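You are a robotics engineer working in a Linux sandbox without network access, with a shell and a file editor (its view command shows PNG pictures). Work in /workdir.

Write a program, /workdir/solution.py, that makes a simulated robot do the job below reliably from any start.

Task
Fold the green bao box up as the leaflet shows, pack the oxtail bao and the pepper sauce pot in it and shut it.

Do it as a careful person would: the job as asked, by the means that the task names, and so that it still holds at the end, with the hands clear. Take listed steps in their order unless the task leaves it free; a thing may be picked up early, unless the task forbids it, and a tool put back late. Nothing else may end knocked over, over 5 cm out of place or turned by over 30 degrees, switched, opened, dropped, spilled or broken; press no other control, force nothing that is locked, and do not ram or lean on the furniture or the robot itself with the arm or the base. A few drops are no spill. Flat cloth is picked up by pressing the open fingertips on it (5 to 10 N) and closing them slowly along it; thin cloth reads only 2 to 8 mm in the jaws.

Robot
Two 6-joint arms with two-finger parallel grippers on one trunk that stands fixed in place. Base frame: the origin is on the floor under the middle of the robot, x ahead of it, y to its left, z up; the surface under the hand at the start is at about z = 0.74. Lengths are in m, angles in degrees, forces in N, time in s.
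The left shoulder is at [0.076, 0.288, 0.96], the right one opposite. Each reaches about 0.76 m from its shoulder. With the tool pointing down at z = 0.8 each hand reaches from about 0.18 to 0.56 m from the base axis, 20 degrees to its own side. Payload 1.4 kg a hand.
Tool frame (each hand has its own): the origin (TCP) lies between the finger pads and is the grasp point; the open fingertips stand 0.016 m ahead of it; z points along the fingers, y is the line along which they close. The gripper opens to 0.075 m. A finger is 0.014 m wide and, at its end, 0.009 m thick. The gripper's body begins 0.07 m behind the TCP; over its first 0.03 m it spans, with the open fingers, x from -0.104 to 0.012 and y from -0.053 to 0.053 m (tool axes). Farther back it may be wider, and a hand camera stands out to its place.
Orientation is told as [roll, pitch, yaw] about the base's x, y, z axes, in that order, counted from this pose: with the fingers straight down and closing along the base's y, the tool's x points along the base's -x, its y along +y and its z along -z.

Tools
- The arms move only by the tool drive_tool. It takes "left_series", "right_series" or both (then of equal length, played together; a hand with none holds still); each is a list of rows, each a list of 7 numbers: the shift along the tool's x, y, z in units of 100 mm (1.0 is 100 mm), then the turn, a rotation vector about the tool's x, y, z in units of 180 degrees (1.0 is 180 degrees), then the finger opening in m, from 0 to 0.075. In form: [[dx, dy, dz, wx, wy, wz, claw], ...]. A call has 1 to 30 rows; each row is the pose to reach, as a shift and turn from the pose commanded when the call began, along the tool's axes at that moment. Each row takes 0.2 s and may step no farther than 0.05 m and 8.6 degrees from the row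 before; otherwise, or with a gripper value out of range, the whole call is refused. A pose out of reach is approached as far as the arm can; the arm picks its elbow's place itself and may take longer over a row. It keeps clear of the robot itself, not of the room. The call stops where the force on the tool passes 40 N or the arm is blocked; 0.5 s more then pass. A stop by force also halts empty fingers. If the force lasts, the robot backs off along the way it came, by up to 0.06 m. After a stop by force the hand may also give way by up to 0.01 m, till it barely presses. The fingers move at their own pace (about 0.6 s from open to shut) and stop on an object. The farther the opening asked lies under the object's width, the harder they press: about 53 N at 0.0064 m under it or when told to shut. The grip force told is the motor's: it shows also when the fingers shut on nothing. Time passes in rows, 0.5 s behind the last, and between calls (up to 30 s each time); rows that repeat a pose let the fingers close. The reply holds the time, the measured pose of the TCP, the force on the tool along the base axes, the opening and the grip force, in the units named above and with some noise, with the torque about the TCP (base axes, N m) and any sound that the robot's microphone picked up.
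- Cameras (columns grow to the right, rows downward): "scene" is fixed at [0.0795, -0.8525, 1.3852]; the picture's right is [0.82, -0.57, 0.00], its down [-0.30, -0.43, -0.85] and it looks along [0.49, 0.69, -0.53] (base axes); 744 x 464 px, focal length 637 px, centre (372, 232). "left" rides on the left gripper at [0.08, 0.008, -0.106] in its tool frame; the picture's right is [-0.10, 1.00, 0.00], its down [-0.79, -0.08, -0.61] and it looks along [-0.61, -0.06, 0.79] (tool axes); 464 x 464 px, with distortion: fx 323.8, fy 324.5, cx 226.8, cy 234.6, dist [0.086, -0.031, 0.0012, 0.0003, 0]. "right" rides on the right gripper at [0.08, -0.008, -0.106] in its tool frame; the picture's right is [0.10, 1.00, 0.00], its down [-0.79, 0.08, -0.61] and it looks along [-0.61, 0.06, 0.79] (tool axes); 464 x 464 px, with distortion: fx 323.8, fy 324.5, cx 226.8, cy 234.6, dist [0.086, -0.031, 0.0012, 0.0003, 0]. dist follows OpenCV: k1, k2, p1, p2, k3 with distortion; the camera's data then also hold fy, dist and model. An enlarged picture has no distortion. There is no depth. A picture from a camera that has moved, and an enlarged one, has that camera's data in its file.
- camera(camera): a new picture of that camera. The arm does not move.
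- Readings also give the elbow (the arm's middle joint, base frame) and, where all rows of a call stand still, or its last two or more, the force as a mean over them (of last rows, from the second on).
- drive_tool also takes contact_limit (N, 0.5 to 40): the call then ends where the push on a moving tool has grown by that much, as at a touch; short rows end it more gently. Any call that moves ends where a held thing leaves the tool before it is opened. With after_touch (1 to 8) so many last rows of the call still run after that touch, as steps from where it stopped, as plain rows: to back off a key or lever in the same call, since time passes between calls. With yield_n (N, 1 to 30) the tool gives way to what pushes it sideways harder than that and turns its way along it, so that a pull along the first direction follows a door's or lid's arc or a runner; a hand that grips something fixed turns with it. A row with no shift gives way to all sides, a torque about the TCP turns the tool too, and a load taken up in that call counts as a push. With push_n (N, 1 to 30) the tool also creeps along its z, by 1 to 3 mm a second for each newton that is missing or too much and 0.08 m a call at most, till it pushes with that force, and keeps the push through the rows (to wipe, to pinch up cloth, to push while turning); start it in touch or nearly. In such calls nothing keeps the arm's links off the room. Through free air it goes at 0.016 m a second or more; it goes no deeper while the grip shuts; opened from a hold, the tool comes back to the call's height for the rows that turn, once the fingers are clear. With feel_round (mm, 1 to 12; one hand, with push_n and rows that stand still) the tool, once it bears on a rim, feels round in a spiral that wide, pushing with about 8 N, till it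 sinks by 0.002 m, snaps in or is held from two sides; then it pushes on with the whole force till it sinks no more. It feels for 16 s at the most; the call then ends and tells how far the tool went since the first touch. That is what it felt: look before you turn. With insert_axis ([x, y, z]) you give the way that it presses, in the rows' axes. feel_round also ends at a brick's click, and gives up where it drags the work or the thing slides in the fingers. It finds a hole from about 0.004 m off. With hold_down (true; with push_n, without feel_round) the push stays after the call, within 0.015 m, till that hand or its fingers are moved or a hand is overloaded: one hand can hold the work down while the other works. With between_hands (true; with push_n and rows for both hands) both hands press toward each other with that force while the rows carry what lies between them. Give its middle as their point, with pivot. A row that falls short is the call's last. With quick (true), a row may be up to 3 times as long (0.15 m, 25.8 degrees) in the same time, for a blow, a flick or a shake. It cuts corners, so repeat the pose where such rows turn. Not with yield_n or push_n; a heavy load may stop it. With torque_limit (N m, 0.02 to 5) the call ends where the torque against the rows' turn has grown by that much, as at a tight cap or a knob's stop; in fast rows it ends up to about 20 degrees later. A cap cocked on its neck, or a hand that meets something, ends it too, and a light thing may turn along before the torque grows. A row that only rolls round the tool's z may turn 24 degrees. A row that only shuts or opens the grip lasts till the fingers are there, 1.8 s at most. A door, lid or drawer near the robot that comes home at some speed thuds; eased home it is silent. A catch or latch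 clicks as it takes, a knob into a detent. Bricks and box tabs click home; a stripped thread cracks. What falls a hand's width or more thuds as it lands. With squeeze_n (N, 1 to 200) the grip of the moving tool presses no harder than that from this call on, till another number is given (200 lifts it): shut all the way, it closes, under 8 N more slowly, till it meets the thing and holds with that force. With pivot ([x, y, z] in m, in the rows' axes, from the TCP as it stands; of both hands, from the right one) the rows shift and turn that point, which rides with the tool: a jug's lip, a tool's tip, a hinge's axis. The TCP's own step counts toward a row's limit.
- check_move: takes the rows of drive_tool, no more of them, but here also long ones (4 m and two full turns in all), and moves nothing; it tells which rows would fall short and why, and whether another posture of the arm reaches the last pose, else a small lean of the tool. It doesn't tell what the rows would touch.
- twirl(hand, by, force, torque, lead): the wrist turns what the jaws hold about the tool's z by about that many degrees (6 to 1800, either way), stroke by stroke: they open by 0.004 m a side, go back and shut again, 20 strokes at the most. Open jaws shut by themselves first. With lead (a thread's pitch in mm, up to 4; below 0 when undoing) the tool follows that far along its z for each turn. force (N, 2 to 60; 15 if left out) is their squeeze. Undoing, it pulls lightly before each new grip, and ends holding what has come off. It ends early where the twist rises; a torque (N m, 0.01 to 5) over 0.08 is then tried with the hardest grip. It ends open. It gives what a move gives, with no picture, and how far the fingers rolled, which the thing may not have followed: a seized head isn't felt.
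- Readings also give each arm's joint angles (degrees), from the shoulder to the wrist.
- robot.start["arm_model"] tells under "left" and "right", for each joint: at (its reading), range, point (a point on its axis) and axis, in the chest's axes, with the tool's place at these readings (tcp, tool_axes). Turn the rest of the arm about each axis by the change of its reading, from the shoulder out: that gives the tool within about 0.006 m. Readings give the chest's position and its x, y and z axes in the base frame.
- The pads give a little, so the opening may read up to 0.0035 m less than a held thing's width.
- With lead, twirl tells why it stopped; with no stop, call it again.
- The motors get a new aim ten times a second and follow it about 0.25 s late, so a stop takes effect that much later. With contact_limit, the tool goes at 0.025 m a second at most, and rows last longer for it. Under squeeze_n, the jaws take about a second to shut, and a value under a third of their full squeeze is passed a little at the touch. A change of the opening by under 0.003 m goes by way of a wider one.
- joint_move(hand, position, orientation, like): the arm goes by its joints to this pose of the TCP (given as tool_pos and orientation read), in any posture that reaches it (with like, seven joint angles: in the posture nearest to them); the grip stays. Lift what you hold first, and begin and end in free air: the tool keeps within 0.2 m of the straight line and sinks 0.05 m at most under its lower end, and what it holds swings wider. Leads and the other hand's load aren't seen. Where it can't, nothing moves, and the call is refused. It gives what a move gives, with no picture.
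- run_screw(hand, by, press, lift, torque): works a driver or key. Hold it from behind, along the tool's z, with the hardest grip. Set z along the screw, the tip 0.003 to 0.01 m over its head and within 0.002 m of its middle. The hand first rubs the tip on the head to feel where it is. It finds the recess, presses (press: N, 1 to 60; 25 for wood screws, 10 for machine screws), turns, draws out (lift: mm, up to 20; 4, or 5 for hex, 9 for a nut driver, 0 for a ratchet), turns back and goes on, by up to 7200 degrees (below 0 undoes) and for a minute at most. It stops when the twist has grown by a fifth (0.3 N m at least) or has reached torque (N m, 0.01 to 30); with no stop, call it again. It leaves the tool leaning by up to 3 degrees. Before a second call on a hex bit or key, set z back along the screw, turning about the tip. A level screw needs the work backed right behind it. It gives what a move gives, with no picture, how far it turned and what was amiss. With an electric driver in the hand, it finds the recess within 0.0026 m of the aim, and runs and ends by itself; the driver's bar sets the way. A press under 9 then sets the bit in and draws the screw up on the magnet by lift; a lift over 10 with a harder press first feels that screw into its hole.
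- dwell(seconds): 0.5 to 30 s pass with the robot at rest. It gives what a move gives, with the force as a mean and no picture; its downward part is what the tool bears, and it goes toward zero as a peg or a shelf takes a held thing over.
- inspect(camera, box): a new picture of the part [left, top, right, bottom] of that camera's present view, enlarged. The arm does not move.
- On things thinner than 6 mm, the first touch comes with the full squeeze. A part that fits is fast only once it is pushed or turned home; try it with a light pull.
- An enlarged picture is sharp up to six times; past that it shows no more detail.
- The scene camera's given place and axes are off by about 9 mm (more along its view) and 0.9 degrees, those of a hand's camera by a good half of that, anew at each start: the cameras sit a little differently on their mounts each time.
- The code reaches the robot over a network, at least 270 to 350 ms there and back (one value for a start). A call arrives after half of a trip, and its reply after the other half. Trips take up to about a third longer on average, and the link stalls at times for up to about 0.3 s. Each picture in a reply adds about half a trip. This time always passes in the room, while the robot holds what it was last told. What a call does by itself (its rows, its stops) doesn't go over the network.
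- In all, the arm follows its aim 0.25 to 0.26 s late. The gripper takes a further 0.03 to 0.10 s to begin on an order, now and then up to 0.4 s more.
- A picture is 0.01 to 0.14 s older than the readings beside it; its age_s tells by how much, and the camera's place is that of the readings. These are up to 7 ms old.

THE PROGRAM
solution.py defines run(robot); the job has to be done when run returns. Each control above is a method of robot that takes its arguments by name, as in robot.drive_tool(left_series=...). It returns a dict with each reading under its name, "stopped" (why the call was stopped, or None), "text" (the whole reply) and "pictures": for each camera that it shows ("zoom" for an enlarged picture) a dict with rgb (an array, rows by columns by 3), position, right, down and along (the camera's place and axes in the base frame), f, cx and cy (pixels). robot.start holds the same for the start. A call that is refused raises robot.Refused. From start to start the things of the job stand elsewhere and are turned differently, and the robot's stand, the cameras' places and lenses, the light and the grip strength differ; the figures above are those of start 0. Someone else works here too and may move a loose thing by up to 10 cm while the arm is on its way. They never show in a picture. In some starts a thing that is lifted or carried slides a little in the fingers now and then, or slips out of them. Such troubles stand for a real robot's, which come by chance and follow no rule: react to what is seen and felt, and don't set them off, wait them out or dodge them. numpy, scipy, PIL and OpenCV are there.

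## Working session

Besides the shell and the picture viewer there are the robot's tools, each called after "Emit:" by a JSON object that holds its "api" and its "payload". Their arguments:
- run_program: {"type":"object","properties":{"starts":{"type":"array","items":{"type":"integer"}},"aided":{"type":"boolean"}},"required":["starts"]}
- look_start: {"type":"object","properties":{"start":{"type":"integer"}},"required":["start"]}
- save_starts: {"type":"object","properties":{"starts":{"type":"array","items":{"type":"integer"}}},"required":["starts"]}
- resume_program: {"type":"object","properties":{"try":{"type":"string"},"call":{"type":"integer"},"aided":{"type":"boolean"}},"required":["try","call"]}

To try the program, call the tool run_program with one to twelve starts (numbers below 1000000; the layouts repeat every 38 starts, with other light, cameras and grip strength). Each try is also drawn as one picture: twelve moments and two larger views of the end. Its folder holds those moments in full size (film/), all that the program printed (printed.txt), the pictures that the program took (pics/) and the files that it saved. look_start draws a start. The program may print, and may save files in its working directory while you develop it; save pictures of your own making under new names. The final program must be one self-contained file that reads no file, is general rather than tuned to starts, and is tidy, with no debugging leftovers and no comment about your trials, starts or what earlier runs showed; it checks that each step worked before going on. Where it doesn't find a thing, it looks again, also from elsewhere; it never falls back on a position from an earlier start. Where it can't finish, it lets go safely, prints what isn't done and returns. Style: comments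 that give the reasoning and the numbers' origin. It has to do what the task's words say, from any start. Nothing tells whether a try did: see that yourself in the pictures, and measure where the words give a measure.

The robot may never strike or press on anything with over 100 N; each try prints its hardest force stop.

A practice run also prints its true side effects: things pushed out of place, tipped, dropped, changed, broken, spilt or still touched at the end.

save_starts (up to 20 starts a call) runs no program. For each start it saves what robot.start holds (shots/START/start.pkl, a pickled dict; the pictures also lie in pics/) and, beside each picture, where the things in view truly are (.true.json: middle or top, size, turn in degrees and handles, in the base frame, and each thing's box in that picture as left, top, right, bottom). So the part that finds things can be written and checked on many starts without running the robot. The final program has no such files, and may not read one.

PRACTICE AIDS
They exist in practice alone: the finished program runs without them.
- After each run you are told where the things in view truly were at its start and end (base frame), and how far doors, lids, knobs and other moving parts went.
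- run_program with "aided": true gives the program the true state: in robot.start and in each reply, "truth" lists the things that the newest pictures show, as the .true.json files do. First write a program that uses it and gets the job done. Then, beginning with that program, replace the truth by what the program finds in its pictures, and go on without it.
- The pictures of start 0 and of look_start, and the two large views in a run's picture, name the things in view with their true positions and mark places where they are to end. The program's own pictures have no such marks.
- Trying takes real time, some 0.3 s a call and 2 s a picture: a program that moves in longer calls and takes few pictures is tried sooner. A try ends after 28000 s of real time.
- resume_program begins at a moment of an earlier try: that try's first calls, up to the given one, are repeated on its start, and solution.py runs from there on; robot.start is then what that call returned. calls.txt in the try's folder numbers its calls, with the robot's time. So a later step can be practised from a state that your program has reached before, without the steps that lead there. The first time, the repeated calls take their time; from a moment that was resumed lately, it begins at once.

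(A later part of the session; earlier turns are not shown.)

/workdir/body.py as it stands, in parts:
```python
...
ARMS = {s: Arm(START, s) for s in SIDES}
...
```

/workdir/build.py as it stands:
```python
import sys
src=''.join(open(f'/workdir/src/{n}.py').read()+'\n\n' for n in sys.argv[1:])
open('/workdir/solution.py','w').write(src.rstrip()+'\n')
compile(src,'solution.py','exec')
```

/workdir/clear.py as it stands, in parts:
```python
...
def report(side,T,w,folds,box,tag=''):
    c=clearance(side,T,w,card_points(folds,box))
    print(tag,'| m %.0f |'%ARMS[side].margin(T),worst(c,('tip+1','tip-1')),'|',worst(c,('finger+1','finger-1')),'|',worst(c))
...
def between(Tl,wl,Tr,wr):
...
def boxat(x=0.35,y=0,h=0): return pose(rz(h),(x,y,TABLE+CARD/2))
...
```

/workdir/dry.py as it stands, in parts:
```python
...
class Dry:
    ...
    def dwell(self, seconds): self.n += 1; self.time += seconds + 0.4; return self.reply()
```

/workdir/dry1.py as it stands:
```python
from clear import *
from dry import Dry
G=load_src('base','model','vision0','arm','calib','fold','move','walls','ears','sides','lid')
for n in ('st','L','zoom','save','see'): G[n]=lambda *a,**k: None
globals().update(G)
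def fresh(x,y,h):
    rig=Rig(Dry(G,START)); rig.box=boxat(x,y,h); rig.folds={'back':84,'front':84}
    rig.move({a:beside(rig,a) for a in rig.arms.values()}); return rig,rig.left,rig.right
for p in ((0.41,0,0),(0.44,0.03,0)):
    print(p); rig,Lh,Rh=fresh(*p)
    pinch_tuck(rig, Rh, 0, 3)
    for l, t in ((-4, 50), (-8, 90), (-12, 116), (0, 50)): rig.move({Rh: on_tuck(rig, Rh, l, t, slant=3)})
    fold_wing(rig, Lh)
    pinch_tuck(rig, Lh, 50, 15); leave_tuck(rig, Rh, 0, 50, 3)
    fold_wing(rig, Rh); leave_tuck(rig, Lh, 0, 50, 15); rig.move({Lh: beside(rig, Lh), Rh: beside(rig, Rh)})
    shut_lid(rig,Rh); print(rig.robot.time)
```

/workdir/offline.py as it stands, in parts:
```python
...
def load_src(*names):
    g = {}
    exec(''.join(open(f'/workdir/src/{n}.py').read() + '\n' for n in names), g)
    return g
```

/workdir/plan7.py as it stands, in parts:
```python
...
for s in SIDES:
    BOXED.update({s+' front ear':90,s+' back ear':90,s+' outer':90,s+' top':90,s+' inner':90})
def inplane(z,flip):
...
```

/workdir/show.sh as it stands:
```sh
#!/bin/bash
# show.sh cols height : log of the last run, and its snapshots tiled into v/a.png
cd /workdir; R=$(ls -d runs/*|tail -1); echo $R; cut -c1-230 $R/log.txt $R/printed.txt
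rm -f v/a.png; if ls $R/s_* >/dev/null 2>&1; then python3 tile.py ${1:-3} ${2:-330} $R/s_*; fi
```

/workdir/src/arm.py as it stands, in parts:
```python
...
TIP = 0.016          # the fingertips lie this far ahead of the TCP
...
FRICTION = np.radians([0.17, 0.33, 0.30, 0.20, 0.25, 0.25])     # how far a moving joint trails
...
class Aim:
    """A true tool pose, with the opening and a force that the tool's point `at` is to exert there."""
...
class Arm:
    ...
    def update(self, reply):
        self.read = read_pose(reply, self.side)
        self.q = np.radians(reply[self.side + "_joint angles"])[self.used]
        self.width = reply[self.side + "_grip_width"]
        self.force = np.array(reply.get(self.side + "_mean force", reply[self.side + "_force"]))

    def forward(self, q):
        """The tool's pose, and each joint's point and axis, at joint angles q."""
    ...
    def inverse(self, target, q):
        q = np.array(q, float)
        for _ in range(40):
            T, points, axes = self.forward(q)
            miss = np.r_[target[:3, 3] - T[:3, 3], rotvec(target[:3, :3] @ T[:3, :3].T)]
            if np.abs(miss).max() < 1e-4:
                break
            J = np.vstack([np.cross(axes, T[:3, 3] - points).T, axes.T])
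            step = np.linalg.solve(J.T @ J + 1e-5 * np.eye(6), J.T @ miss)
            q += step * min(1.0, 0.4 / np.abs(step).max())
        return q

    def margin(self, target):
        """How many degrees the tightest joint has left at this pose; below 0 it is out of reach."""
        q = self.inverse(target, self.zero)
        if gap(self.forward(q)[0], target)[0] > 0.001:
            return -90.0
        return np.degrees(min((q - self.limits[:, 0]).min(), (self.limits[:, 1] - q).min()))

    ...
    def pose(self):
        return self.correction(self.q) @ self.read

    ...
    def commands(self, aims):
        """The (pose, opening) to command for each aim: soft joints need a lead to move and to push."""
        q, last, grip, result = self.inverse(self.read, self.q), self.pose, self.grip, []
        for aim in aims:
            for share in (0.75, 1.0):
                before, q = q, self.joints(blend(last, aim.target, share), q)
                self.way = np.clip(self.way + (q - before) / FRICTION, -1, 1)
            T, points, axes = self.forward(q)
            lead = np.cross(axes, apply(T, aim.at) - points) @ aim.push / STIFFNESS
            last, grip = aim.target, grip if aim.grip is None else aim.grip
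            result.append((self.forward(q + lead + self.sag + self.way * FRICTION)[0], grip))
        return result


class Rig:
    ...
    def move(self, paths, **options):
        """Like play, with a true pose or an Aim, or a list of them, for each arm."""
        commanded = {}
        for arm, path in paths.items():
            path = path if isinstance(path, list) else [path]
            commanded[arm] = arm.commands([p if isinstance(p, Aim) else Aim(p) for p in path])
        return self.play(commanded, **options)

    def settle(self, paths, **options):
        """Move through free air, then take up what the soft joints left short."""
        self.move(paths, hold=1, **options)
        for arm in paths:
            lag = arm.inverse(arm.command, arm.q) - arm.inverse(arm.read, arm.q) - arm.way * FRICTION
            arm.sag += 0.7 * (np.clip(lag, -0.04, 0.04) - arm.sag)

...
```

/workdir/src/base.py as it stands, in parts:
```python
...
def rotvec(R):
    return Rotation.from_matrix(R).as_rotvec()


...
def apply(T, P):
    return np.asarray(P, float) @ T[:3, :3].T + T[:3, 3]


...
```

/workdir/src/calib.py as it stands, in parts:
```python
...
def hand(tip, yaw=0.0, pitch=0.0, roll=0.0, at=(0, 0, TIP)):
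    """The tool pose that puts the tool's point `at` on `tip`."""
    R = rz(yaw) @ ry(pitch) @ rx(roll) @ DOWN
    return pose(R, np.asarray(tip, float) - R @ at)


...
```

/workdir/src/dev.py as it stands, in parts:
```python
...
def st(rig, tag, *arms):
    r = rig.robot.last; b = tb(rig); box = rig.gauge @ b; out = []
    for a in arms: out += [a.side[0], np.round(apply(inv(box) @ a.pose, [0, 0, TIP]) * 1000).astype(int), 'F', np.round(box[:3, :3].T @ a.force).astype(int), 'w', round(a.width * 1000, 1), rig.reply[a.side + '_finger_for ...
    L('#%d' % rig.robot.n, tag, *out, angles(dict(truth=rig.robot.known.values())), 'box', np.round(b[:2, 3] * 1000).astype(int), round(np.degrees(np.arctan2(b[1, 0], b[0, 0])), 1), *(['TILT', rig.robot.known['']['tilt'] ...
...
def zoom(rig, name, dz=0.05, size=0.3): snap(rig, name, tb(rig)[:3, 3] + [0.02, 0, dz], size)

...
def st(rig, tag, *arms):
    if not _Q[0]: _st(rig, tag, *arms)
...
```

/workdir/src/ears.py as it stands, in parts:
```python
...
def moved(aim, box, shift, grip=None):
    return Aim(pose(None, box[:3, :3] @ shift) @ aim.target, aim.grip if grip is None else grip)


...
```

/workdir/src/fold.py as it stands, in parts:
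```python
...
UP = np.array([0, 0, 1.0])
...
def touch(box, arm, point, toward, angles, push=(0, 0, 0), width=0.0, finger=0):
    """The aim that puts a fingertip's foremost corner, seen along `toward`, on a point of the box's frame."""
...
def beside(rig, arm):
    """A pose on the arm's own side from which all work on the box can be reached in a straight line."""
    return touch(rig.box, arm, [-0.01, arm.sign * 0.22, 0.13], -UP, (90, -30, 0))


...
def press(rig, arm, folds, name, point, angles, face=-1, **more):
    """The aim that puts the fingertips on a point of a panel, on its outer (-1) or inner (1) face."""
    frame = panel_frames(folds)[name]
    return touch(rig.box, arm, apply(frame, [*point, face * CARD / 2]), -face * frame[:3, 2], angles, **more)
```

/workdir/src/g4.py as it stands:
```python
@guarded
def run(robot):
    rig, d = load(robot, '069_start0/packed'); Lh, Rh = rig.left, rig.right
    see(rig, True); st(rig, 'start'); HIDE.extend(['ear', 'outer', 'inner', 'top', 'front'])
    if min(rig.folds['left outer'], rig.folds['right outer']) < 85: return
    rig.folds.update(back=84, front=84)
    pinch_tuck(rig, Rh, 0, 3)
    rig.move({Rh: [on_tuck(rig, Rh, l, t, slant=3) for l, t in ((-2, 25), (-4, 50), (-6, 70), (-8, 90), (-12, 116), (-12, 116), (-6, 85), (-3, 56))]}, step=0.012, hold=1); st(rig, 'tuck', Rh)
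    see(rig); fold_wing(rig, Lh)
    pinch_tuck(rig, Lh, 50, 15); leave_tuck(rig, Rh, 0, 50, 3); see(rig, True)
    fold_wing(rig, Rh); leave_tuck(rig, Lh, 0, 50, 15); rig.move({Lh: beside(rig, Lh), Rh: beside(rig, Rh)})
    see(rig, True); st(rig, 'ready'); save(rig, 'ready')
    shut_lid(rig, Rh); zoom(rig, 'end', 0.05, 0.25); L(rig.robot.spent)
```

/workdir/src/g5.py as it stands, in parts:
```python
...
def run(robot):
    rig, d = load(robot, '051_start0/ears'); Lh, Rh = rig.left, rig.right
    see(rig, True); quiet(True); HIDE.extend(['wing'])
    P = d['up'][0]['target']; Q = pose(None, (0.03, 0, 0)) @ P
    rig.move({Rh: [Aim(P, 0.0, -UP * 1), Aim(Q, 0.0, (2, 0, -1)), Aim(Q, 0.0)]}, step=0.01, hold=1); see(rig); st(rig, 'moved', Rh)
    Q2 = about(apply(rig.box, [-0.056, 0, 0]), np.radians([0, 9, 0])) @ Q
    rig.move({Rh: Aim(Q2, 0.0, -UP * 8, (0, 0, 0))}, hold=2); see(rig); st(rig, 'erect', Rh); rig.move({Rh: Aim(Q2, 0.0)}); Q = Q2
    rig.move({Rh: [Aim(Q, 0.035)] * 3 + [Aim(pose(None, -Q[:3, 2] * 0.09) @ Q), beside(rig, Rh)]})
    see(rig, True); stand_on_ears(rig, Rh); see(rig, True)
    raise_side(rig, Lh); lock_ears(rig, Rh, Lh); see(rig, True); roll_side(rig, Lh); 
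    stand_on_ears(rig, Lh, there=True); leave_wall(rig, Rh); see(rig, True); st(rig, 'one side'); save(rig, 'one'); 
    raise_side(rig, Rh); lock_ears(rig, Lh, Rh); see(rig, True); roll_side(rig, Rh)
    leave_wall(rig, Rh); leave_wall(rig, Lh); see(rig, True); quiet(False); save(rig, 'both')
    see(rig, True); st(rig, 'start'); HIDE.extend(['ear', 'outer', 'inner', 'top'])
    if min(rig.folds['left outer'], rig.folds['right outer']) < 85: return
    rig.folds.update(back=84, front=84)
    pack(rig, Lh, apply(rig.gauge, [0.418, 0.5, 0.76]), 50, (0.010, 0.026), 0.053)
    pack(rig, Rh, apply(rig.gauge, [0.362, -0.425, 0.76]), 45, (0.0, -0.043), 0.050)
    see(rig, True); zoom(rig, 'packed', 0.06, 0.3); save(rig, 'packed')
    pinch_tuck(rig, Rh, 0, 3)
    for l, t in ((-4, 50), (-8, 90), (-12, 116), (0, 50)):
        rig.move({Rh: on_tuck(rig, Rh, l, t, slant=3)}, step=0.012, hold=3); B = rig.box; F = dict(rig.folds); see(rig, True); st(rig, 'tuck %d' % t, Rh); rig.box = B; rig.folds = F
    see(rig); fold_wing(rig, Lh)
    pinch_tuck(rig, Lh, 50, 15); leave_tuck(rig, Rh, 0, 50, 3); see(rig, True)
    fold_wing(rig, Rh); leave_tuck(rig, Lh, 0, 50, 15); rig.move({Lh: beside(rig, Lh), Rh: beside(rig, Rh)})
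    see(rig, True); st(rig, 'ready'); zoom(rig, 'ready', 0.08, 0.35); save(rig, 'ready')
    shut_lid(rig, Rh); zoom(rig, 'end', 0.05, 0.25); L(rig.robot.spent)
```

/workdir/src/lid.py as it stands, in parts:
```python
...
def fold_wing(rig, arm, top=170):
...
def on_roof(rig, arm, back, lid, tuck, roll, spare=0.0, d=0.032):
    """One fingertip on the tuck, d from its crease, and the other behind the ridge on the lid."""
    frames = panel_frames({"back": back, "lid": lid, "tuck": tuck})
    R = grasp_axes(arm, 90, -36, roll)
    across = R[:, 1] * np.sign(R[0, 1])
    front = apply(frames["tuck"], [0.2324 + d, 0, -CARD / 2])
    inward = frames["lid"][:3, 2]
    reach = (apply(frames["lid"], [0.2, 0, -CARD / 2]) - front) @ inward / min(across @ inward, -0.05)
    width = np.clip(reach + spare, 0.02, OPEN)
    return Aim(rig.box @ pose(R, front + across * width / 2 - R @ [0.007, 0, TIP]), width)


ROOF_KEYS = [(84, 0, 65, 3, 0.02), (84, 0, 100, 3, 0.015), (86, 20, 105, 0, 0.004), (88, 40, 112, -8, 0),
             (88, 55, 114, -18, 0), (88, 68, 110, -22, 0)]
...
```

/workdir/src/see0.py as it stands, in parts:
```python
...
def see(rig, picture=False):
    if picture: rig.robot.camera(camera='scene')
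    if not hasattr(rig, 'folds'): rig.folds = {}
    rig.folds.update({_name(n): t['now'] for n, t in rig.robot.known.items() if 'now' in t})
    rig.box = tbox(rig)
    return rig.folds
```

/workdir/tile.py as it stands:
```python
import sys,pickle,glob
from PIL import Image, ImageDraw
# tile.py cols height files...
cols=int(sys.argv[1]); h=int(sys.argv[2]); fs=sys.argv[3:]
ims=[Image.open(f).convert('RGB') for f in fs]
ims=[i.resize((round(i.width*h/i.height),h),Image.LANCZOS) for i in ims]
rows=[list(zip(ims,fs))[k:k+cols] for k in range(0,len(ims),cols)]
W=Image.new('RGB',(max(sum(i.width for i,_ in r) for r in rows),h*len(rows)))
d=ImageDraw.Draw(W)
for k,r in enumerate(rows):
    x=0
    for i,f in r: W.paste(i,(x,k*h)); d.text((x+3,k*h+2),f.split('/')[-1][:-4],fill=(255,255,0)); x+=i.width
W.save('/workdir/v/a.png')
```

View /workdir/v/leaf.png

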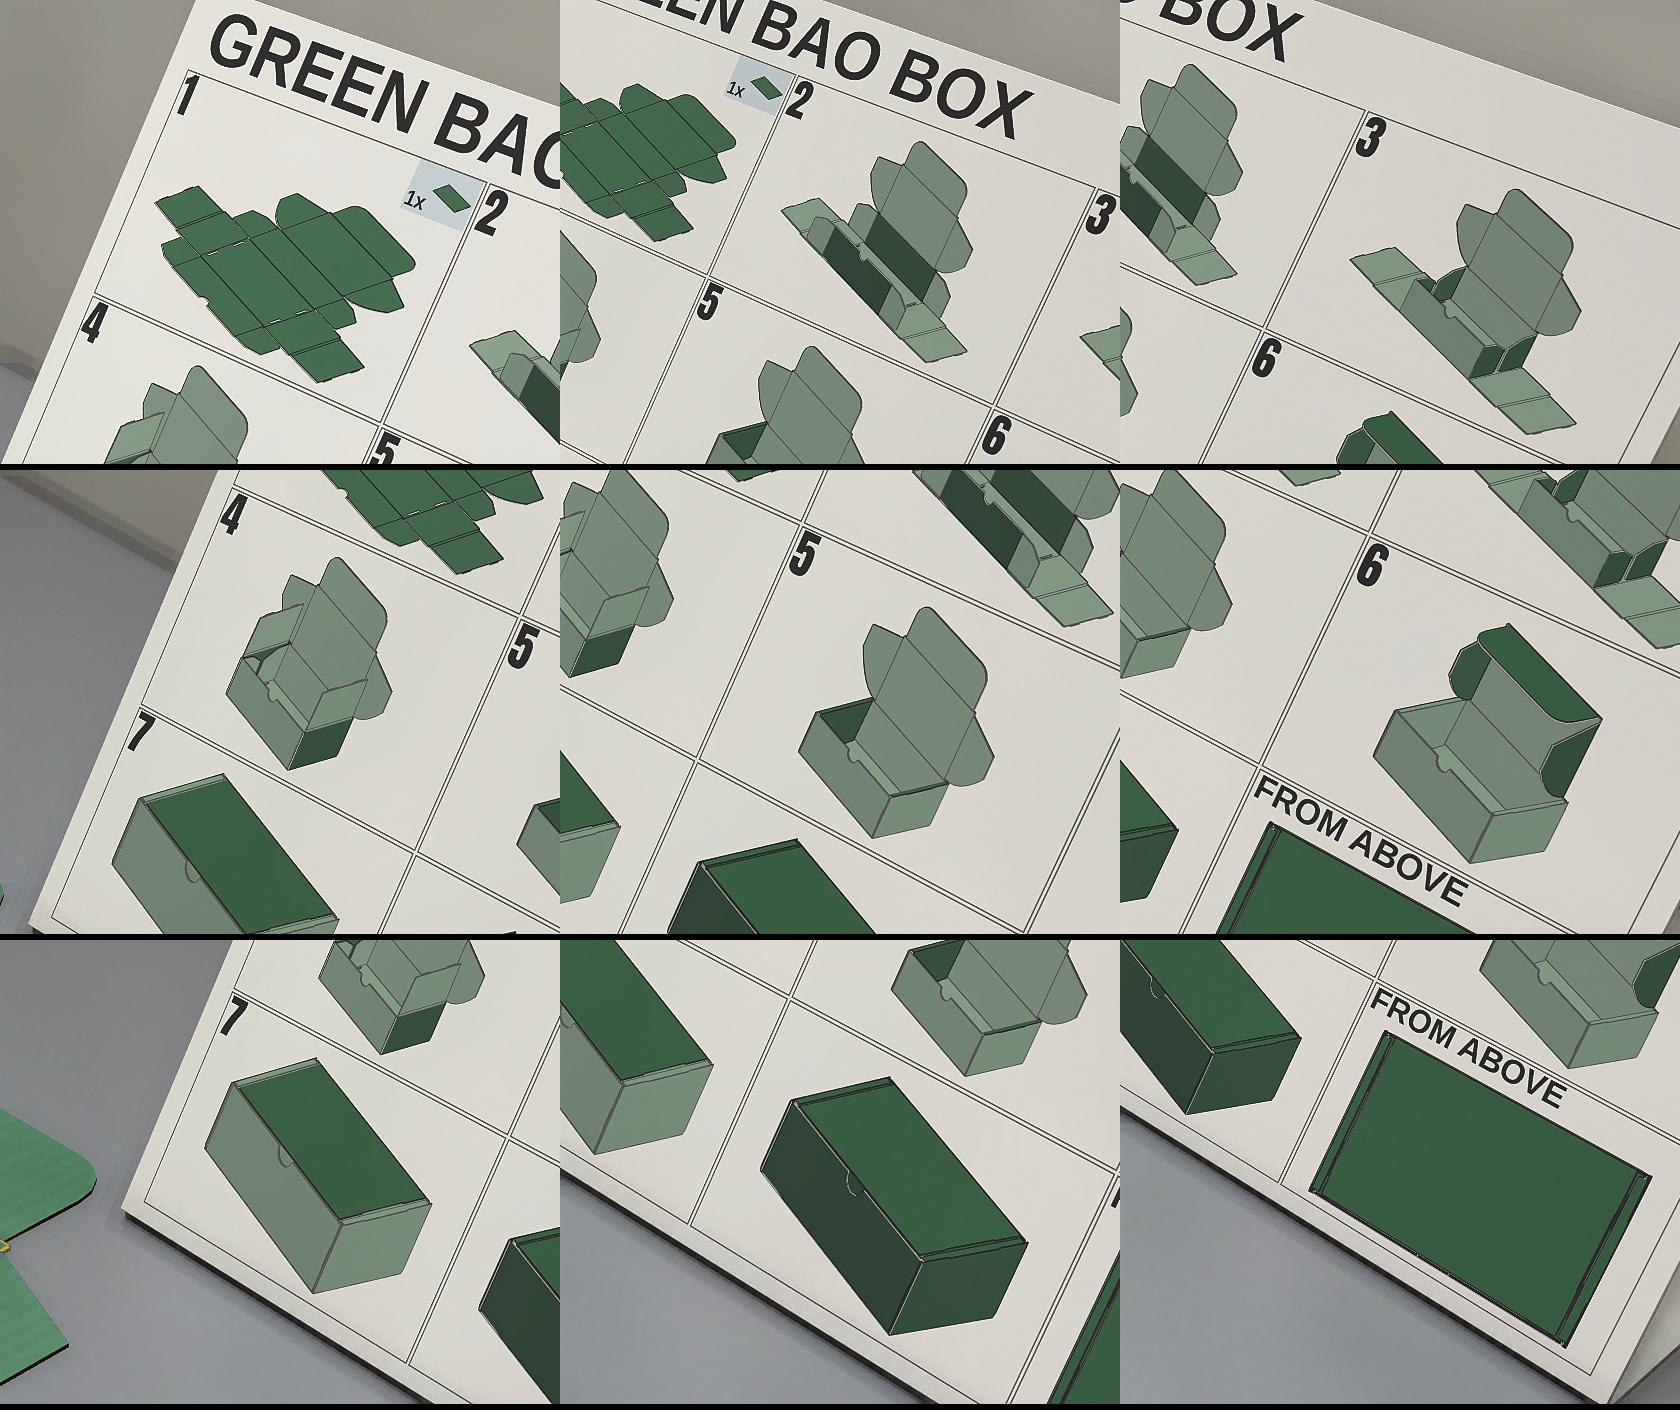

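```bash
cd /workdir
python3 - <<'E'
import re
s=open('/workdir/src/lid.py').read()
i=s.index('ROOF_KEYS')
s=s[:i]+'''ROOF_KEYS = [(84, 0, 65, 3, 0.02), (84, 0, 100, 3, 0.015), (85, 20, 108, -3, 0.002), (85, 38, 114, -14, 0),
             (85, 50, 120, -25, 0), (85, 60, 120, -30, 0), (85, 70, 110, -34, 0)]


def on_lid(rig, arm, lid, u=0.080, roll=0, width=0.07, N=0):
    return press(rig, arm, {"back": 85, "lid": lid}, "lid", (0.1229 + u, 0), (90, -36, roll), width=width,
                 finger=arm.sign, push=-UP * N)


def backstop(rig, arm):
    f = lambda away, y: touch(rig.box, arm, [0.061 + away, arm.sign * y, 0.04], [-1, 0, 0], (0, 0, 66))
    rig.settle({arm: [f(0.02, 0.18), f(0.015, 0.10), f(0.012, 0.005)]})
    rig.move({arm: f(0.0, 0.005)}, step=0.006); st(rig, 'backstop', arm)
    return [f(0.015, 0.005), f(0.02, 0.18), beside(rig, arm)]


def shut_lid(rig, arm, other):
    f = lambda *k: on_roof(rig, arm, *k)
    first = f(*ROOF_KEYS[0])
    away = backstop(rig, other)
    rig.settle({arm: [moved(first, rig.box, [-0.02, arm.sign * 0.16, 0.04]), moved(first, rig.box, [0, 0, 0.035])]}, squeeze_n=200)
    B = rig.box
    def look(tag): see(rig, True); rig.box = B; st(rig, tag, arm)
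    for k in ROOF_KEYS:
        rig.move({arm: f(*k)}, step=0.01, hold=2); look('roof %d %d' % k[1:3])
        if k[1] >= 38 and rig.folds['lid'] < 27: zoom(rig, 'stuck', 0.08, 0.2); return
    zoom(rig, 'in', 0.06, 0.25)
    rig.move({arm: on_lid(rig, arm, 72, roll=-20)}, step=0.01, hold=2); look('open')
    rig.move({arm: [on_lid(rig, arm, 85, roll=-5), on_lid(rig, arm, 96, roll=5, N=3)]}, step=0.008, hold=2); look('down'); zoom(rig, 'down', 0.06, 0.25)
    rig.move({arm: [on_lid(rig, arm, 92, roll=5), moved(on_lid(rig, arm, 88), rig.box, [0, 0, 0.06]), beside(rig, arm)]}); look('off')
    rig.move({other: away}); rig.robot.dwell(seconds=10); look('later')
'''
open('/workdir/src/lid.py','w').write(s)
s=open('/workdir/src/g4.py').read()
s=s.replace('shut_lid(rig, Rh)','shut_lid(rig, Rh, Lh)').replace('fold_wing(rig, Lh)','fold_wing(rig, Lh, 165)').replace('fold_wing(rig, Rh)','fold_wing(rig, Rh, 165)').replace("HIDE.extend(['ear', 'outer', 'inner', 'top', 'front'])","HIDE.extend(['ear', 'outer', 'inner', 'top'])")
open('/workdir/src/g4.py','w').write(s)
s=open('/workdir/dry1.py').read()
s=s.replace('shut_lid(rig,Rh)','rig.folds["lid"]=50; shut_lid(rig,Rh,Lh)')
open('/workdir/dry1.py','w').write(s)
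E
python3 dry1.py; cat body.py clear.py | head -150; python3 build.py base model vision0 arm calib dev see0 fold move walls ears sides lid g4
```

```text
(0.41, 0, 0)
#7 right margin 2 joint 4 row 3/3  
103.80000000000001
(0.44, 0.03, 0)
#9 left margin -7 joint 4 row 6/9  fold_wing:873
#25 left margin 3 joint 4 row 10/20  backstop:903 < shut_lid:911
#27 right margin -0 joint 4 row 5/11  shut_lid:912
#38 left margin 3 joint 4 row 9/19  shut_lid:922
103.2
"""offline collision model + drawing"""
from offline import *
globals().update(load_src('base','model','vision0','arm','calib','fold'))
from scipy.spatial import ConvexHull
np.set_printoptions(precision=3,suppress=True,linewidth=200)
START = pickle.load(open('/workdir/shots/0/start.pkl','rb'))
ARMS = {s: Arm(START, s) for s in SIDES}
def boxv(x0,x1,y0,y1,z0,z1): return np.array([[x,y,z] for x in (x0,x1) for y in (y0,y1) for z in (z0,z1)])
def cyl(a,b,r,n=10):
    a,b=np.array(a,float),np.array(b,float); d=unit(b-a); u=unit(np.cross(d,[.3,.5,.8])); v=np.cross(d,u)
    t=np.arange(n)*2*np.pi/n; c=r*(np.outer(np.cos(t),u)+np.outer(np.sin(t),v))
    return np.r_[a+c,b+c]
def hand_parts(side,w):
    P={}
    for s in (1,-1):
        P['finger%+d'%s]=np.array([[x,s*(w/2+y),0.016] for x in (-.007,.007) for y in (0,.009)]+[[x,s*(w/2+y),-0.058] for x in (-.074,.007) for y in (0,.022)])
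    h=max(0.042,w/2+0.022)
    P['body']=boxv(-.100,.012,-h,h,-.09,-.058)
    P['motor']=cyl((-.044,0,-.09),(-.044,0,-.2),.031)
    cy=0.008 if side=='left' else -0.008
    P['camera']=boxv(.066,.102,cy-.014,cy+.014,-.128,-.092)
    P['stalk']=cyl((-.02,0,-.12),(.08,cy,-.112),.006,4)
    return P
def arm_parts(arm,q):
    T,p,ax=arm.forward(q); P={}
    c=apply(T,[-.044,0,0]); z=T[:3,2]; foot=c+z*((p[4]-c)@z); out=unit(p[4]-foot)
    P['j6']=cyl(foot+out*.03,foot+out*.088,.031)
    P['j5']=cyl(p[3]-ax[3]*.037,p[3]+ax[3]*.037,.033)
    P['link']=cyl(p[3],foot+out*.04,.028)
    f=unit(p[3]-p[2]); up=np.cross(f,ax[2]); up*=np.sign(up@(p[2]-p[1]))
    P['fore']=cyl(p[2]+up*.05+f*.02,p[3],.036)
    P['elbow']=cyl(p[2]-ax[2]*.045,p[2]+ax[2]*.045,.04)
    P['upper']=cyl(p[1],p[2],.036)
    return P
def all_parts(side,T,w,q=None):
    a=ARMS[side]; q=a.inverse(T,a.zero) if q is None else q
    P={n:apply(T,v) for n,v in hand_parts(side,w).items()}; P.update(arm_parts(a,q)); return P
def draw_parts(im,P,proj,col):
    for v in P.values():
        cv2.polylines(im,[cv2.convexHull(np.round(proj(v)).astype(np.int32))],True,col,1,cv2.LINE_AA)
if __name__=='__main__':
    ims=[]
    for k in (0,12,3):
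        st=pickle.load(open(f'shots/{k}/start.pkl','rb')); v=View(st['pictures']['scene']); im=cv2.resize(v.rgb[...,::-1],None,fx=2,fy=2,interpolation=cv2.INTER_CUBIC)
        im=np.clip(255*(im/255.)**.6,0,255).astype(np.uint8)
        for s in SIDES:
            a=Arm(st,s); P={n:apply(a.read,x) for n,x in hand_parts(s,a.width).items()}; P.update(arm_parts(a,a.q))
            draw_parts(im,P,lambda X:v.pixels(apply(inv(v.told),X))*2+.5,(0,0,255) if s=='right' else (255,0,0))
        ims.append(im[:620,:900] if k!=3 else im[300:920,300:1200])
    cv2.imwrite('v/a.png',np.hstack(ims[::2]))
"""offline clearance of hand/arm against the card, table and other arm"""
from body import *
def panel_points(step=0.005):
    out={}
    for i,n in enumerate(NAMES):
        o=PANELS[n][3]; lo,hi=o.min(0),o.max(0)
        g=np.array([[x,y] for x in np.arange(lo[0]+step/2,hi[0],step*1.6) for y in np.arange(lo[1]+step/2,hi[1],step*1.6)]).reshape(-1,2)
        g=g[inside(o,g)] if len(g) else g
        out[n]=np.r_[np.c_[g,np.zeros(len(g))],RIM_POINT[RIM_PANEL==i],np.c_[o,np.zeros(len(o))]]
    return out
PP=panel_points()
def card_points(folds,box=np.eye(4)):
    fr=panel_frames(folds); P=[apply(box@fr[n],PP[n]) for n in NAMES]
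    return np.vstack(P), np.concatenate([[i]*len(p) for i,p in enumerate(P)])
_H={}
def hulls(side,w,cut=0.015):
    key=(side,round(w,4),cut)
    if key not in _H:
        P=hand_parts(side,w)
        for k in ('finger+1','finger-1'):
            v=P[k].copy(); t=cut/0.074
            v[:4]=v[:4]+(v[4:]-v[:4])*t; P['tip'+k[-2:]]=np.r_[P[k][:4],v[:4]]; P[k]=v
        _H[key]={n:(np.unique(np.round(ConvexHull(v).equations,6),axis=0),v) for n,v in P.items()}
    return _H[key]
def sd(eq,Q): return (Q@eq[:,:3].T+eq[:,3]).max(1)
def clearance(side,T,w,pts,arm=True,q=None):
    """part -> (mm, what). T in base frame; pts=(points,labels) in base frame"""
    P,lab=pts; Q=apply(inv(T),P); out={}
    for n,(eq,v) in hulls(side,w).items():
        d=sd(eq,Q); k=d.argmin(); z=apply(T,v)[:,2].min()-TABLE
        out[n]=(d[k]*1000-.8,NAMES[lab[k]]) if d[k]<z else (z*1000,'table')
    if arm:
        a=ARMS[side]; q=a.inverse(T,a.zero) if q is None else q
        for n,v in arm_parts(a,q).items():
            if n in('elbow','upper'): continue
            d=sd(ConvexHull(v).equations,P); k=d.argmin(); z=v[:,2].min()-TABLE
            out[n]=(d[k]*1000-.8,NAMES[lab[k]]) if d[k]<z else (z*1000,'table')
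    return out
def worst(c,names=None):
    n=min((k for k in c if (k in names if names else not k.startswith(('tip','finger')))),key=lambda k:c[k][0]); return '%s-%s %.0f'%(n,c[n][1],c[n][0])
def report(side,T,w,folds,box,tag=''):
    c=clearance(side,T,w,card_points(folds,box))
    print(tag,'| m %.0f |'%ARMS[side].margin(T),worst(c,('tip+1','tip-1')),'|',worst(c,('finger+1','finger-1')),'|',worst(c))
def dense(v,n=3):
    h=ConvexHull(v); out=[v]
    for s in h.simplices:
        for a,b in ((0,1),(1,2),(0,2)): out.append(v[s[a]]+np.linspace(0,1,n+2)[1:-1,None]*(v[s[b]]-v[s[a]]))
    return np.vstack(out)
def between(Tl,wl,Tr,wr):
    A=all_parts('left',Tl,wl); B=all_parts('right',Tr,wr); best=(1,'')
    EA={n:ConvexHull(v).equations for n,v in A.items()}; EB={n:ConvexHull(v).equations for n,v in B.items()}
    DA={n:dense(v) for n,v in A.items()}; DB={n:dense(v) for n,v in B.items()}
    for a in A:
        for b in B:
            d=min(sd(EA[a],DB[b]).min(),sd(EB[b],DA[a]).min())
            if d<best[0]: best=(d,a+'-'+b)
    return '%s %.0f'%(best[1],best[0]*1000)
def boxat(x=0.35,y=0,h=0): return pose(rz(h),(x,y,TABLE+CARD/2))
def sketch(items,folds,box,size=420,span=0.56):
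    """three orthographic views; items=[(side,T,w)]"""
    ims=[]; fr=panel_frames(folds); c=box[:3,3]
    for R,o in ((np.array([[0,-1,0],[-1,0,0]]),[0.03,0,0]),(np.array([[0,-1,0],[0,0,-1]]),[0,0,0.2]),(np.array([[1,0,0],[0,0,-1]]),[0,0,0.2])):
        im=np.full((size,size,3),255,np.uint8); pr=lambda X:(X-c-o)@R.T*size/span+size/2
        for n in NAMES:
            cv2.polylines(im,[np.round(pr(apply(box@fr[n],np.c_[PANELS[n][3],np.zeros(len(PANELS[n][3]))]))).astype(np.int32)],True,(0,140,0),1,cv2.LINE_AA)
        for s,T,w in items: draw_parts(im,{k:v for k,v in all_parts(s,T,w).items() if k not in('elbow','upper','fore')},pr,(0,0,220) if s=='right' else (220,0,0))
        ims.append(im)
    return np.hstack(ims)
```

```bash
cd /workdir && python3 - <<'E'
s=open('/workdir/src/arm.py').read()
s=s.replace('''    def margin(self, target):''','''    def within_limits(self, q, at):
        """Joint angles near q that the arm can take: the point `at` stays, the tool leans instead."""
        low, high = (self.limits + np.radians([2.5, -2.5])).T
        target = self.forward(q)[0]
        for _ in range(8 if ((q < low) | (q > high)).any() else 0):
            q = np.clip(q, low, high)
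            free = (q > low) & (q < high)
            T, points, axes = self.forward(q)
            miss = np.r_[apply(target, at) - apply(T, at), 0.02 * rotvec(target[:3, :3] @ T[:3, :3].T)]
            J = np.vstack([np.cross(axes, apply(T, at) - points).T, 0.02 * axes.T]) * free
            q = q + np.linalg.solve(J.T @ J + 1e-6 * np.eye(6), J.T @ miss)
        return q

    def margin(self, target):''')
s=s.replace('''            T, points, axes = self.forward(q)
            lead =''','''            q = self.within_limits(q, aim.at)
            T, points, axes = self.forward(q)
            lead =''')
s=s.replace('''            result.append((self.forward(q + lead + self.sag + self.way * FRICTION)[0], grip))''','''            led = np.clip(q + lead + self.sag + self.way * FRICTION, *(self.limits + np.radians([1, -1])).T)
            result.append((self.forward(led)[0], grip))''')
open('/workdir/src/arm.py','w').write(s)
E
cat > /tmp/c.py <<'E'
import sys; sys.path.insert(0,'/workdir')
from clear import *
G=load_src('base','model','vision0','arm','calib','fold','move','walls','ears','sides','lid'); globals().update(G)
class R: pass
rig=R(); rig.box=boxat(0.43,0,0); rig.folds={'back':84}
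Lh,Rh=ARMS['left'],ARMS['right']
bs=touch(rig.box, Lh, [0.061, 0.005, 0.04], [-1, 0, 0], (0, 0, 66))
F={'front':84,'back':84}
for s in ('left','right'): F.update({s+' front ear':90,s+' back ear':90,s+' outer':90,s+' top':87,s+' inner':93,s+' wing':92})
for k in ROOF_KEYS:
    a=on_roof(rig,Rh,*k); F.update(back=k[0],lid=k[1],tuck=k[2])
    report('right',a.target,a.grip,F,rig.box,str(k)+' w %.0f'%(a.grip*1000)); print('   ',between(bs.target,0,a.target,a.grip))
report('left',bs.target,0,F,rig.box,'backstop')
for l,r in ((72,-20),(85,-5),(96,5)):
    a=on_lid(rig,Rh,l,roll=r); F.update(lid=l,tuck=90); report('right',a.target,a.grip,F,rig.box,str(l)); print('   ',between(bs.target,0,a.target,a.grip))
E
python3 /tmp/c.py; python3 dry1.py; python3 build.py base model vision0 arm calib dev see0 fold move walls ears sides lid g4
```

```text
(84, 0, 65, 3, 0.02) w 50 | m -90 | tip+1-tuck -1 | finger+1-tuck 5 | body-tuck 31
    body-finger-1 94
(84, 0, 100, 3, 0.015) w 48 | m 16 | tip+1-tuck 3 | finger+1-tuck 9 | body-tuck 39
    body-finger-1 80
(85, 20, 108, -3, 0.002) w 34 | m 43 | tip-1-lid 2 | finger-1-lid 4 | body-tuck 30
    body-finger+1 65
(85, 38, 114, -14, 0) w 33 | m 67 | tip-1-lid 1 | finger-1-lid 3 | body-lid 25
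    body-finger-1 52
(85, 50, 120, -25, 0) w 33 | m 59 | tip-1-lid 0 | finger-1-lid 3 | body-lid 25
    body-finger-1 46
(85, 60, 120, -30, 0) w 35 | m 52 | tip+1-tuck 1 | finger-1-lid 4 | body-lid 24
    body-finger-1 49
(85, 70, 110, -34, 0) w 41 | m 47 | tip+1-tuck 1 | finger-1-lid 5 | body-lid 24
    body-finger-1 56
backstop | m 26 | tip-1-back -0 | finger+1-lid -2 | body-lid -7
72 | m 55 | tip-1-lid 2 | finger-1-lid 6 | body-lid 29
    camera-finger+1 57
85 | m 64 | tip-1-lid 1 | finger-1-lid 9 | body-lid 37
    body-finger-1 61
96 | m 56 | tip-1-lid 0 | finger-1-lid 9 | body-lid 39
    body-finger-1 58
(0.41, 0, 0)
#7 right margin 2 joint 4 row 3/3  
#27 right margin 2 joint 4 row 11/12  shut_lid:927
103.80000000000001
(0.44, 0.03, 0)
#9 left margin 2 joint 6 row 6/9  fold_wing:888
#25 left margin -99 joint 3 row 20/23  backstop:918 < shut_lid:926
#26 left margin 2 joint 2 row 1/2  backstop:919 < shut_lid:926
#27 right margin 2 joint 4 row 5/11  shut_lid:927
#38 left margin -97 joint 3 row 17/26  shut_lid:937
105.19999999999999
```

```bash
cd /workdir && cat > /tmp/c.py <<'E'
import sys; sys.path.insert(0,'/workdir')
from clear import *
G=load_src('base','model','vision0','arm','calib','fold','move','walls','ears','sides','lid'); globals().update(G)
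class R: pass
rig=R(); rig.folds={'back':84}
Lh,Rh=ARMS['left'],ARMS['right']
F={'front':84,'back':84}
for s in ('left','right'): F.update({s+' front ear':90,s+' back ear':90,s+' outer':90,s+' top':87,s+' inner':93,s+' wing':92})
for ang in ((0,0,66),(0,12,62),(10,15,60),(-10,15,60),(-10,10,65),(0,15,55),(-15,20,60)):
  for x in (0.40,0.44):
    rig.box=boxat(x,0,0)
    bs=touch(rig.box, Lh, [0.061, 0.005, 0.04], [-1, 0, 0], ang)
    far=touch(rig.box, Lh, [0.081, 0.13, 0.04], [-1, 0, 0], ang)
    report('left',bs.target,0,F,rig.box,str(ang)+' far %.0f'%Lh.margin(far.target))
E
python3 /tmp/c.py
```

```text
(0, 0, 66) far 22 | m 27 | tip-1-back -1 | finger-1-lid -4 | body-lid -11
(0, 0, 66) far 22 | m 26 | tip-1-back -1 | finger-1-lid -4 | body-lid -11
(0, 12, 62) far 26 | m 27 | tip+1-back 0 | finger+1-back 1 | body-left back ear -4
(0, 12, 62) far -90 | m 27 | tip+1-back 0 | finger+1-back 1 | body-left back ear -4
(10, 15, 60) far -90 | m 23 | tip+1-back 1 | finger+1-back 3 | body-back 8
(10, 15, 60) far -90 | m -90 | tip+1-back 1 | finger+1-back 3 | body-back 8
(-10, 15, 60) far 27 | m 32 | tip+1-back -1 | finger+1-lid -6 | body-back -13
(-10, 15, 60) far 27 | m 31 | tip+1-back -1 | finger+1-lid -6 | body-back -13
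(-10, 10, 65) far 23 | m 30 | tip+1-back -1 | finger+1-back -9 | body-lid -15
(-10, 10, 65) far 23 | m 29 | tip+1-back -1 | finger+1-back -9 | body-lid -15
(0, 15, 55) far 20 | m 32 | tip+1-back 0 | finger+1-back 2 | body-back -2
(0, 15, 55) far -90 | m 31 | tip+1-back 0 | finger+1-back 2 | body-back -2
(-15, 20, 60) far 26 | m 32 | tip+1-back -1 | finger+1-back -8 | body-left outer -14
(-15, 20, 60) far 26 | m 31 | tip+1-back -1 | finger+1-back -8 | body-left outer -14
```

```bash
cd /workdir && python3 - <<'E'
s=open('/workdir/src/lid.py').read()
s=s.replace("    away = backstop(rig, other)\n","").replace("rig.move({other: away}); ","")
open('/workdir/src/lid.py','w').write(s)
E
python3 dry1.py; python3 build.py base model vision0 arm calib dev see0 fold move walls ears sides lid g4
```

```text
(0.41, 0, 0)
#7 right margin 2 joint 4 row 3/3  
#25 right margin 2 joint 4 row 11/12  shut_lid:926
92.7
(0.44, 0.03, 0)
#9 left margin 2 joint 6 row 6/9  fold_wing:888
#25 right margin 2 joint 4 row 5/11  shut_lid:926
92.3
```

Emit:
{"api": "resume_program", "payload": {"try": "069_start0", "call": 315, "aided": true}}

```text
start 0: the program ran to its end; ended at 850 s after 53 calls; force stops 0; side effects: none; picture: runs/072_start0/film.png
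truly, at the start (base frame, m): green bao box middle [0.37, -0.074, 0.741], turned -84.0 degrees; oxtail bao middle [0.436, 0.278, 0.761], turned 51.0 degrees; green bao box inside top [0.374, -0.074, 0.742], turned -84.0 degrees; pepper sauce pot middle [0.504, -0.331, 0.756], turned -177.0 degrees; green bao box left wall top middle [0.354, 0.085, 0.741], turned to 0.0 degrees (shut 90.0, open 0.0); green bao box left outer wall middle [0.358, 0.049, 0.741], turned to -0.0 degrees (shut 90.0, open 0.0); green bao box left inner wall middle [0.351, 0.12, 0.741], turned to 0.0 degrees (shut 90.0, open 0.0); green bao box left front ear middle [0.272, 0.029, 0.741], turned to -0.0 degrees (shut 90.0, open 0.0); green bao box left back ear middle [0.446, 0.047, 0.741], turned to 0.0 degrees (shut 90.0, open 0.0); green bao box right wall top middle [0.387, -0.234, 0.741], turned to 0.0 degrees (shut 90.0, open 0.0); green bao box right inner wall middle [0.39, -0.269, 0.741], turned to 0.0 degrees (shut 90.0, open 0.0); green bao box right outer wall middle [0.383, -0.198, 0.741], turned to -0.0 degrees (shut 90.0, open 0.0); green bao box right front ear middle [0.294, -0.196, 0.741], turned to -0.0 degrees (shut 90.0, open 0.0); green bao box front wall middle [0.282, -0.083, 0.741], turned to 0.0 degrees (shut 90.0, open 0.0); green bao box right back ear middle [0.469, -0.178, 0.741], turned to 0.0 degrees (shut 90.0, open 0.0); green bao box back wall middle [0.46, -0.065, 0.741], turned to -0.0 degrees (shut 90.0, open 0.0)
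truly, at the end (base frame, m): green bao box middle [0.43, 0.001, 0.741], turned -93.0 degrees; oxtail bao middle [0.437, 0.027, 0.763], turned -91.0 degrees; pepper sauce pot middle [0.423, -0.041, 0.758], turned -140.0 degrees; green bao box left lid wing middle [0.438, 0.083, 0.827], turned to 90.6 degrees (shut 90.0, open 0.0); green bao box right lid wing middle [0.43, -0.081, 0.827], turned to 91.4 degrees (shut 90.0, open 0.0); green bao box right wall top middle [0.426, -0.088, 0.808], turned to 86.1 degrees (shut 90.0, open 0.0); green bao box left wall top middle [0.434, 0.09, 0.808], turned to 85.3 degrees (shut 90.0, open 0.0); green bao box right outer wall middle [0.426, -0.09, 0.775], turned to 89.6 degrees (shut 90.0, open 0.0); green bao box left outer wall middle [0.434, 0.092, 0.775], turned to 89.6 degrees (shut 90.0, open 0.0); green bao box left front ear middle [0.4, 0.091, 0.775], turned to 89.5 degrees (shut 90.0, open 0.0); green bao box right inner wall middle [0.426, -0.085, 0.775], turned to 93.2 degrees (shut 90.0, open 0.0); green bao box right front ear middle [0.392, -0.086, 0.775], turned to 89.5 degrees (shut 90.0, open 0.0); green bao box left inner wall middle [0.434, 0.087, 0.775], turned to 94.1 degrees (shut 90.0, open 0.0); green bao box right back ear middle [0.46, -0.089, 0.775], turned to 89.5 degrees (shut 90.0, open 0.0); green bao box left back ear middle [0.468, 0.088, 0.775], turned to 89.5 degrees (shut 90.0, open 0.0); green bao box tuck flap middle [0.382, 0.003, 0.874], turned to 58.2 degrees (shut 90.0, open 0.0)
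truly, parts that move: green bao box left wall top turns from 90 (shut) to 0 (open) degrees: 0 at the start, 0 to 85.5 on the way, 85.3 at the end; green bao box left outer wall turns from 90 (shut) to 0 (open) degrees: -0 at the start, -0 to 89.6 on the way, 89.6 at the end; green bao box left inner wall turns from 90 (shut) to 0 (open) degrees: 0 at the start, 0 to 94.1 on the way, 94.1 at the end; green bao box left front ear turns from 90 (shut) to 0 (open) degrees: -0 at the start, -0 to 89.5 on the way, 89.5 at the end; green bao box left back ear turns from 90 (shut) to 0 (open) degrees: 0 at the start, 0 to 89.5 on the way, 89.5 at the end; green bao box right wall top turns from 90 (shut) to 0 (open) degrees: 0 at the start, 0 to 86.3 on the way, 86.1 at the end; green bao box right inner wall turns from 90 (shut) to 0 (open) degrees: 0 at the start, 0 to 93.2 on the way, 93.2 at the end; green bao box right outer wall turns from 90 (shut) to 0 (open) degrees: -0 at the start, -0 to 89.6 on the way, 89.6 at the end
```

```bash
cd /workdir && ./show.sh 3 360
```

```text
runs/072_start0
resume left off by [0.0002, 0.3162]
resume right off by [0.001, 0.5558]
#316 start lbe=90 lfe=90 liw=94 low=90 lwt=86 rbe=90 rfe=90 riw=93 row=90 rwt=86 box [414, -1] -0.6
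#319 pinched r [75, -46, 200] F [0, 0, 0] w 1.1 38.5 bw=84 box [415, 1] -1.2
#320 tuck r [44, -48, 195] F [0, 0, 0] w 1.1 32.1 bw=84 l=6 tf=47 box [432, 2] -1.2
#322 behind l [93, 122, 121] F [4, 2, -1] w 0.0 40.9 bw=84 l=6 tf=47 box [432, 2] -1.3
#324 wing 100 l [74, 85, 120] F [4, 2, -1] w 54.6 0.1 bw=84 llw=84 tf=51 box [422, -2] -0.5
#326 wing 165 l [61, 52, 122] F [1, 2, 0] w 10.6 0.7 bw=84 fw=85 llw=167 l=2 tf=50 box [426, -2] -1.4
#327 eased l [65, 150, 121] F [-6, -3, 1] w 51.4 0.0 bw=84 fw=85 llw=91 l=2 tf=49 box [426, -2] -1.6
#330 pinched l [52, 44, 193] F [-2, 0, 0] w 1.2 42.0 bw=84 fw=85 llw=91 l=2 tf=49 box [427, -1] -1.8 TILT 1
#334 behind r [92, -122, 121] F [4, -1, 0] w 0.0 37.1 bw=84 fw=85 llw=91 l=2 tf=48 box [427, -1] -1.9
#336 wing 100 r [65, -85, 118] F [1, -2, -1] w 54.9 0.1 bw=84 fw=85 llw=91 rlw=91 tf=50 box [424, 1] -1.9
#338 wing 165 r [61, -54, 121] F [-2, -2, -1] w 10.1 0.4 bw=84 fw=85 llw=91 l=2 rlw=167 tf=48 box [428, 1] -1.5
#339 eased r [66, -151, 119] F [-3, 2, 0] w 51.7 0.1 bw=84 fw=85 llw=91 l=2 rlw=92 tf=48 box [429, 1] -1.3
#342 ready bw=84 fw=85 llw=91 rlw=92 tf=48 box [429, 1] -1.3
== saved ready at call 342
#345 roof 0 65 r [71, 6, 199] F [-3, -2, 0] w 49.8 0.2 bw=84 fw=85 llw=91 rlw=92 tf=68 box [429, 1] -1.2
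#347 roof 0 100 r [65, 6, 182] F [4, 2, 3] w 47.6 0.2 bw=84 fw=85 llw=91 rlw=92 tf=94 box [429, 1] -1.2
#349 roof 20 108 r [29, 6, 168] F [3, 0, 3] w 34.1 0.9 bw=84 fw=85 llw=91 l=15 rlw=92 tf=104 box [429, 1] -1.4
#351 roof 38 114 r [10, 7, 151] F [2, 0, 3] w 33.3 1.3 bw=84 fw=85 llw=91 l=28 rlw=92 tf=115 box [429, 2] -1.3
#353 roof 50 120 r [-3, 10, 134] F [2, 1, 2] w 33.3 0.9 bw=84 fw=85 llw=91 l=41 rlw=92 tf=122 box [429, 2] -1.3
#355 roof 60 120 r [-9, 10, 120] F [0, 0, 3] w 34.2 0.8 bw=84 fw=85 llw=91 l=50 rlw=92 tf=125 box [429, 2] -1.4
#357 roof 70 110 r [-21, 8, 103] F [0, 0, 3] w 41.3 0.4 bw=85 fw=85 llw=91 l=64 rlw=92 tf=114 box [432, 1] -2.5
#360 open r [-37, 13, 98] F [-1, -1, 1] w 70.4 0.3 bw=85 fw=85 llw=91 l=66 rlw=92 tf=78 box [431, 2] -2.8
#362 down r [-48, 7, 80] F [-1, -1, 4] w 70.4 1.3 bw=85 fw=85 llw=91 l=89 rlw=92 tf=38 box [431, 2] -2.6
#365 off r [-4, -216, 133] F [-5, 1, -1] w 0.0 40.9 bw=85 fw=85 llw=91 l=89 rlw=91 tf=58 box [430, 1] -2.5
#367 later r [-4, -216, 133] F [-5, 1, -1] w 0.0 40.9 bw=85 fw=85 llw=91 l=89 rlw=91 tf=58 box [430, 1] -2.5
{'camera': 27.508150577545166, 'drive_tool': 130.27485466003418, 'inspect': 4.375223636627197, 'dwell': 6.114260911941528}
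```

View /workdir/v/a.png

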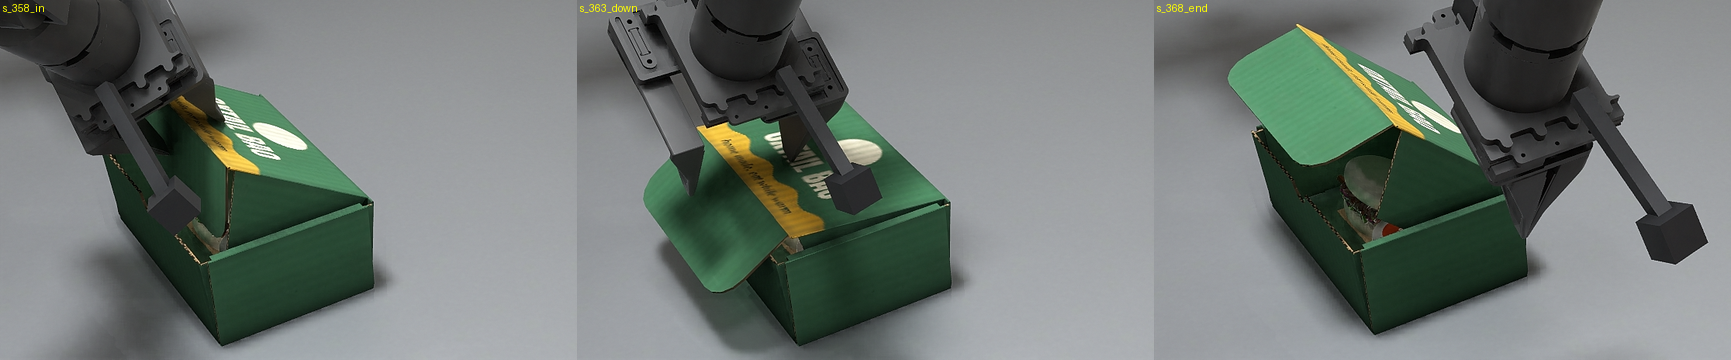

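```bash
cd /workdir && python3 - <<'E'
s=open('/workdir/src/lid.py').read()
s=s.replace("(85, 60, 120, -30, 0), (85, 70, 110, -34, 0)]","(85, 60, 118, -30, 0), (85, 72, 108, -32, 0, 0.028), (85, 82, 98, -32, 0, 0.022)]")
s=s.replace("return Aim(rig.box @ pose(R, front + across * width / 2 - R @ [0.007, 0, TIP]), width)","return Aim(rig.box @ pose(R, front + across * width / 2 - R @ [0.007, 0, TIP]), width, -UP * np.interp(lid, [0, 40], [0, 1.5]))")
s=s.replace("rig.move({arm: on_lid(rig, arm, 72, roll=-20)}, step=0.01, hold=2); look('open')","rig.move({arm: on_lid(rig, arm, 82, roll=-25, N=1.5)}, step=0.01, hold=2); look('open')")
s=s.replace("[on_lid(rig, arm, 85, roll=-5), on_lid(rig, arm, 96, roll=5, N=3)]","[on_lid(rig, arm, 88, roll=-12, N=2), on_lid(rig, arm, 96, roll=5, N=4)]")
s=s.replace("rig.robot.dwell(seconds=10); look('later')","rig.move({arm: hand([0.3, -0.35, 0.93])}); rig.robot.dwell(seconds=10); look('later')")
open('/workdir/src/lid.py','w').write(s)
E
python3 dry1.py; python3 build.py base model vision0 arm calib dev see0 fold move walls ears sides lid g4
```

```text
(0.41, 0, 0)
#7 right margin 2 joint 4 row 3/3  
#25 right margin 2 joint 4 row 11/12  shut_lid:926
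98.10000000000001
(0.44, 0.03, 0)
#9 left margin 2 joint 6 row 6/9  fold_wing:888
#25 right margin 2 joint 4 row 5/11  shut_lid:926
97.7
```

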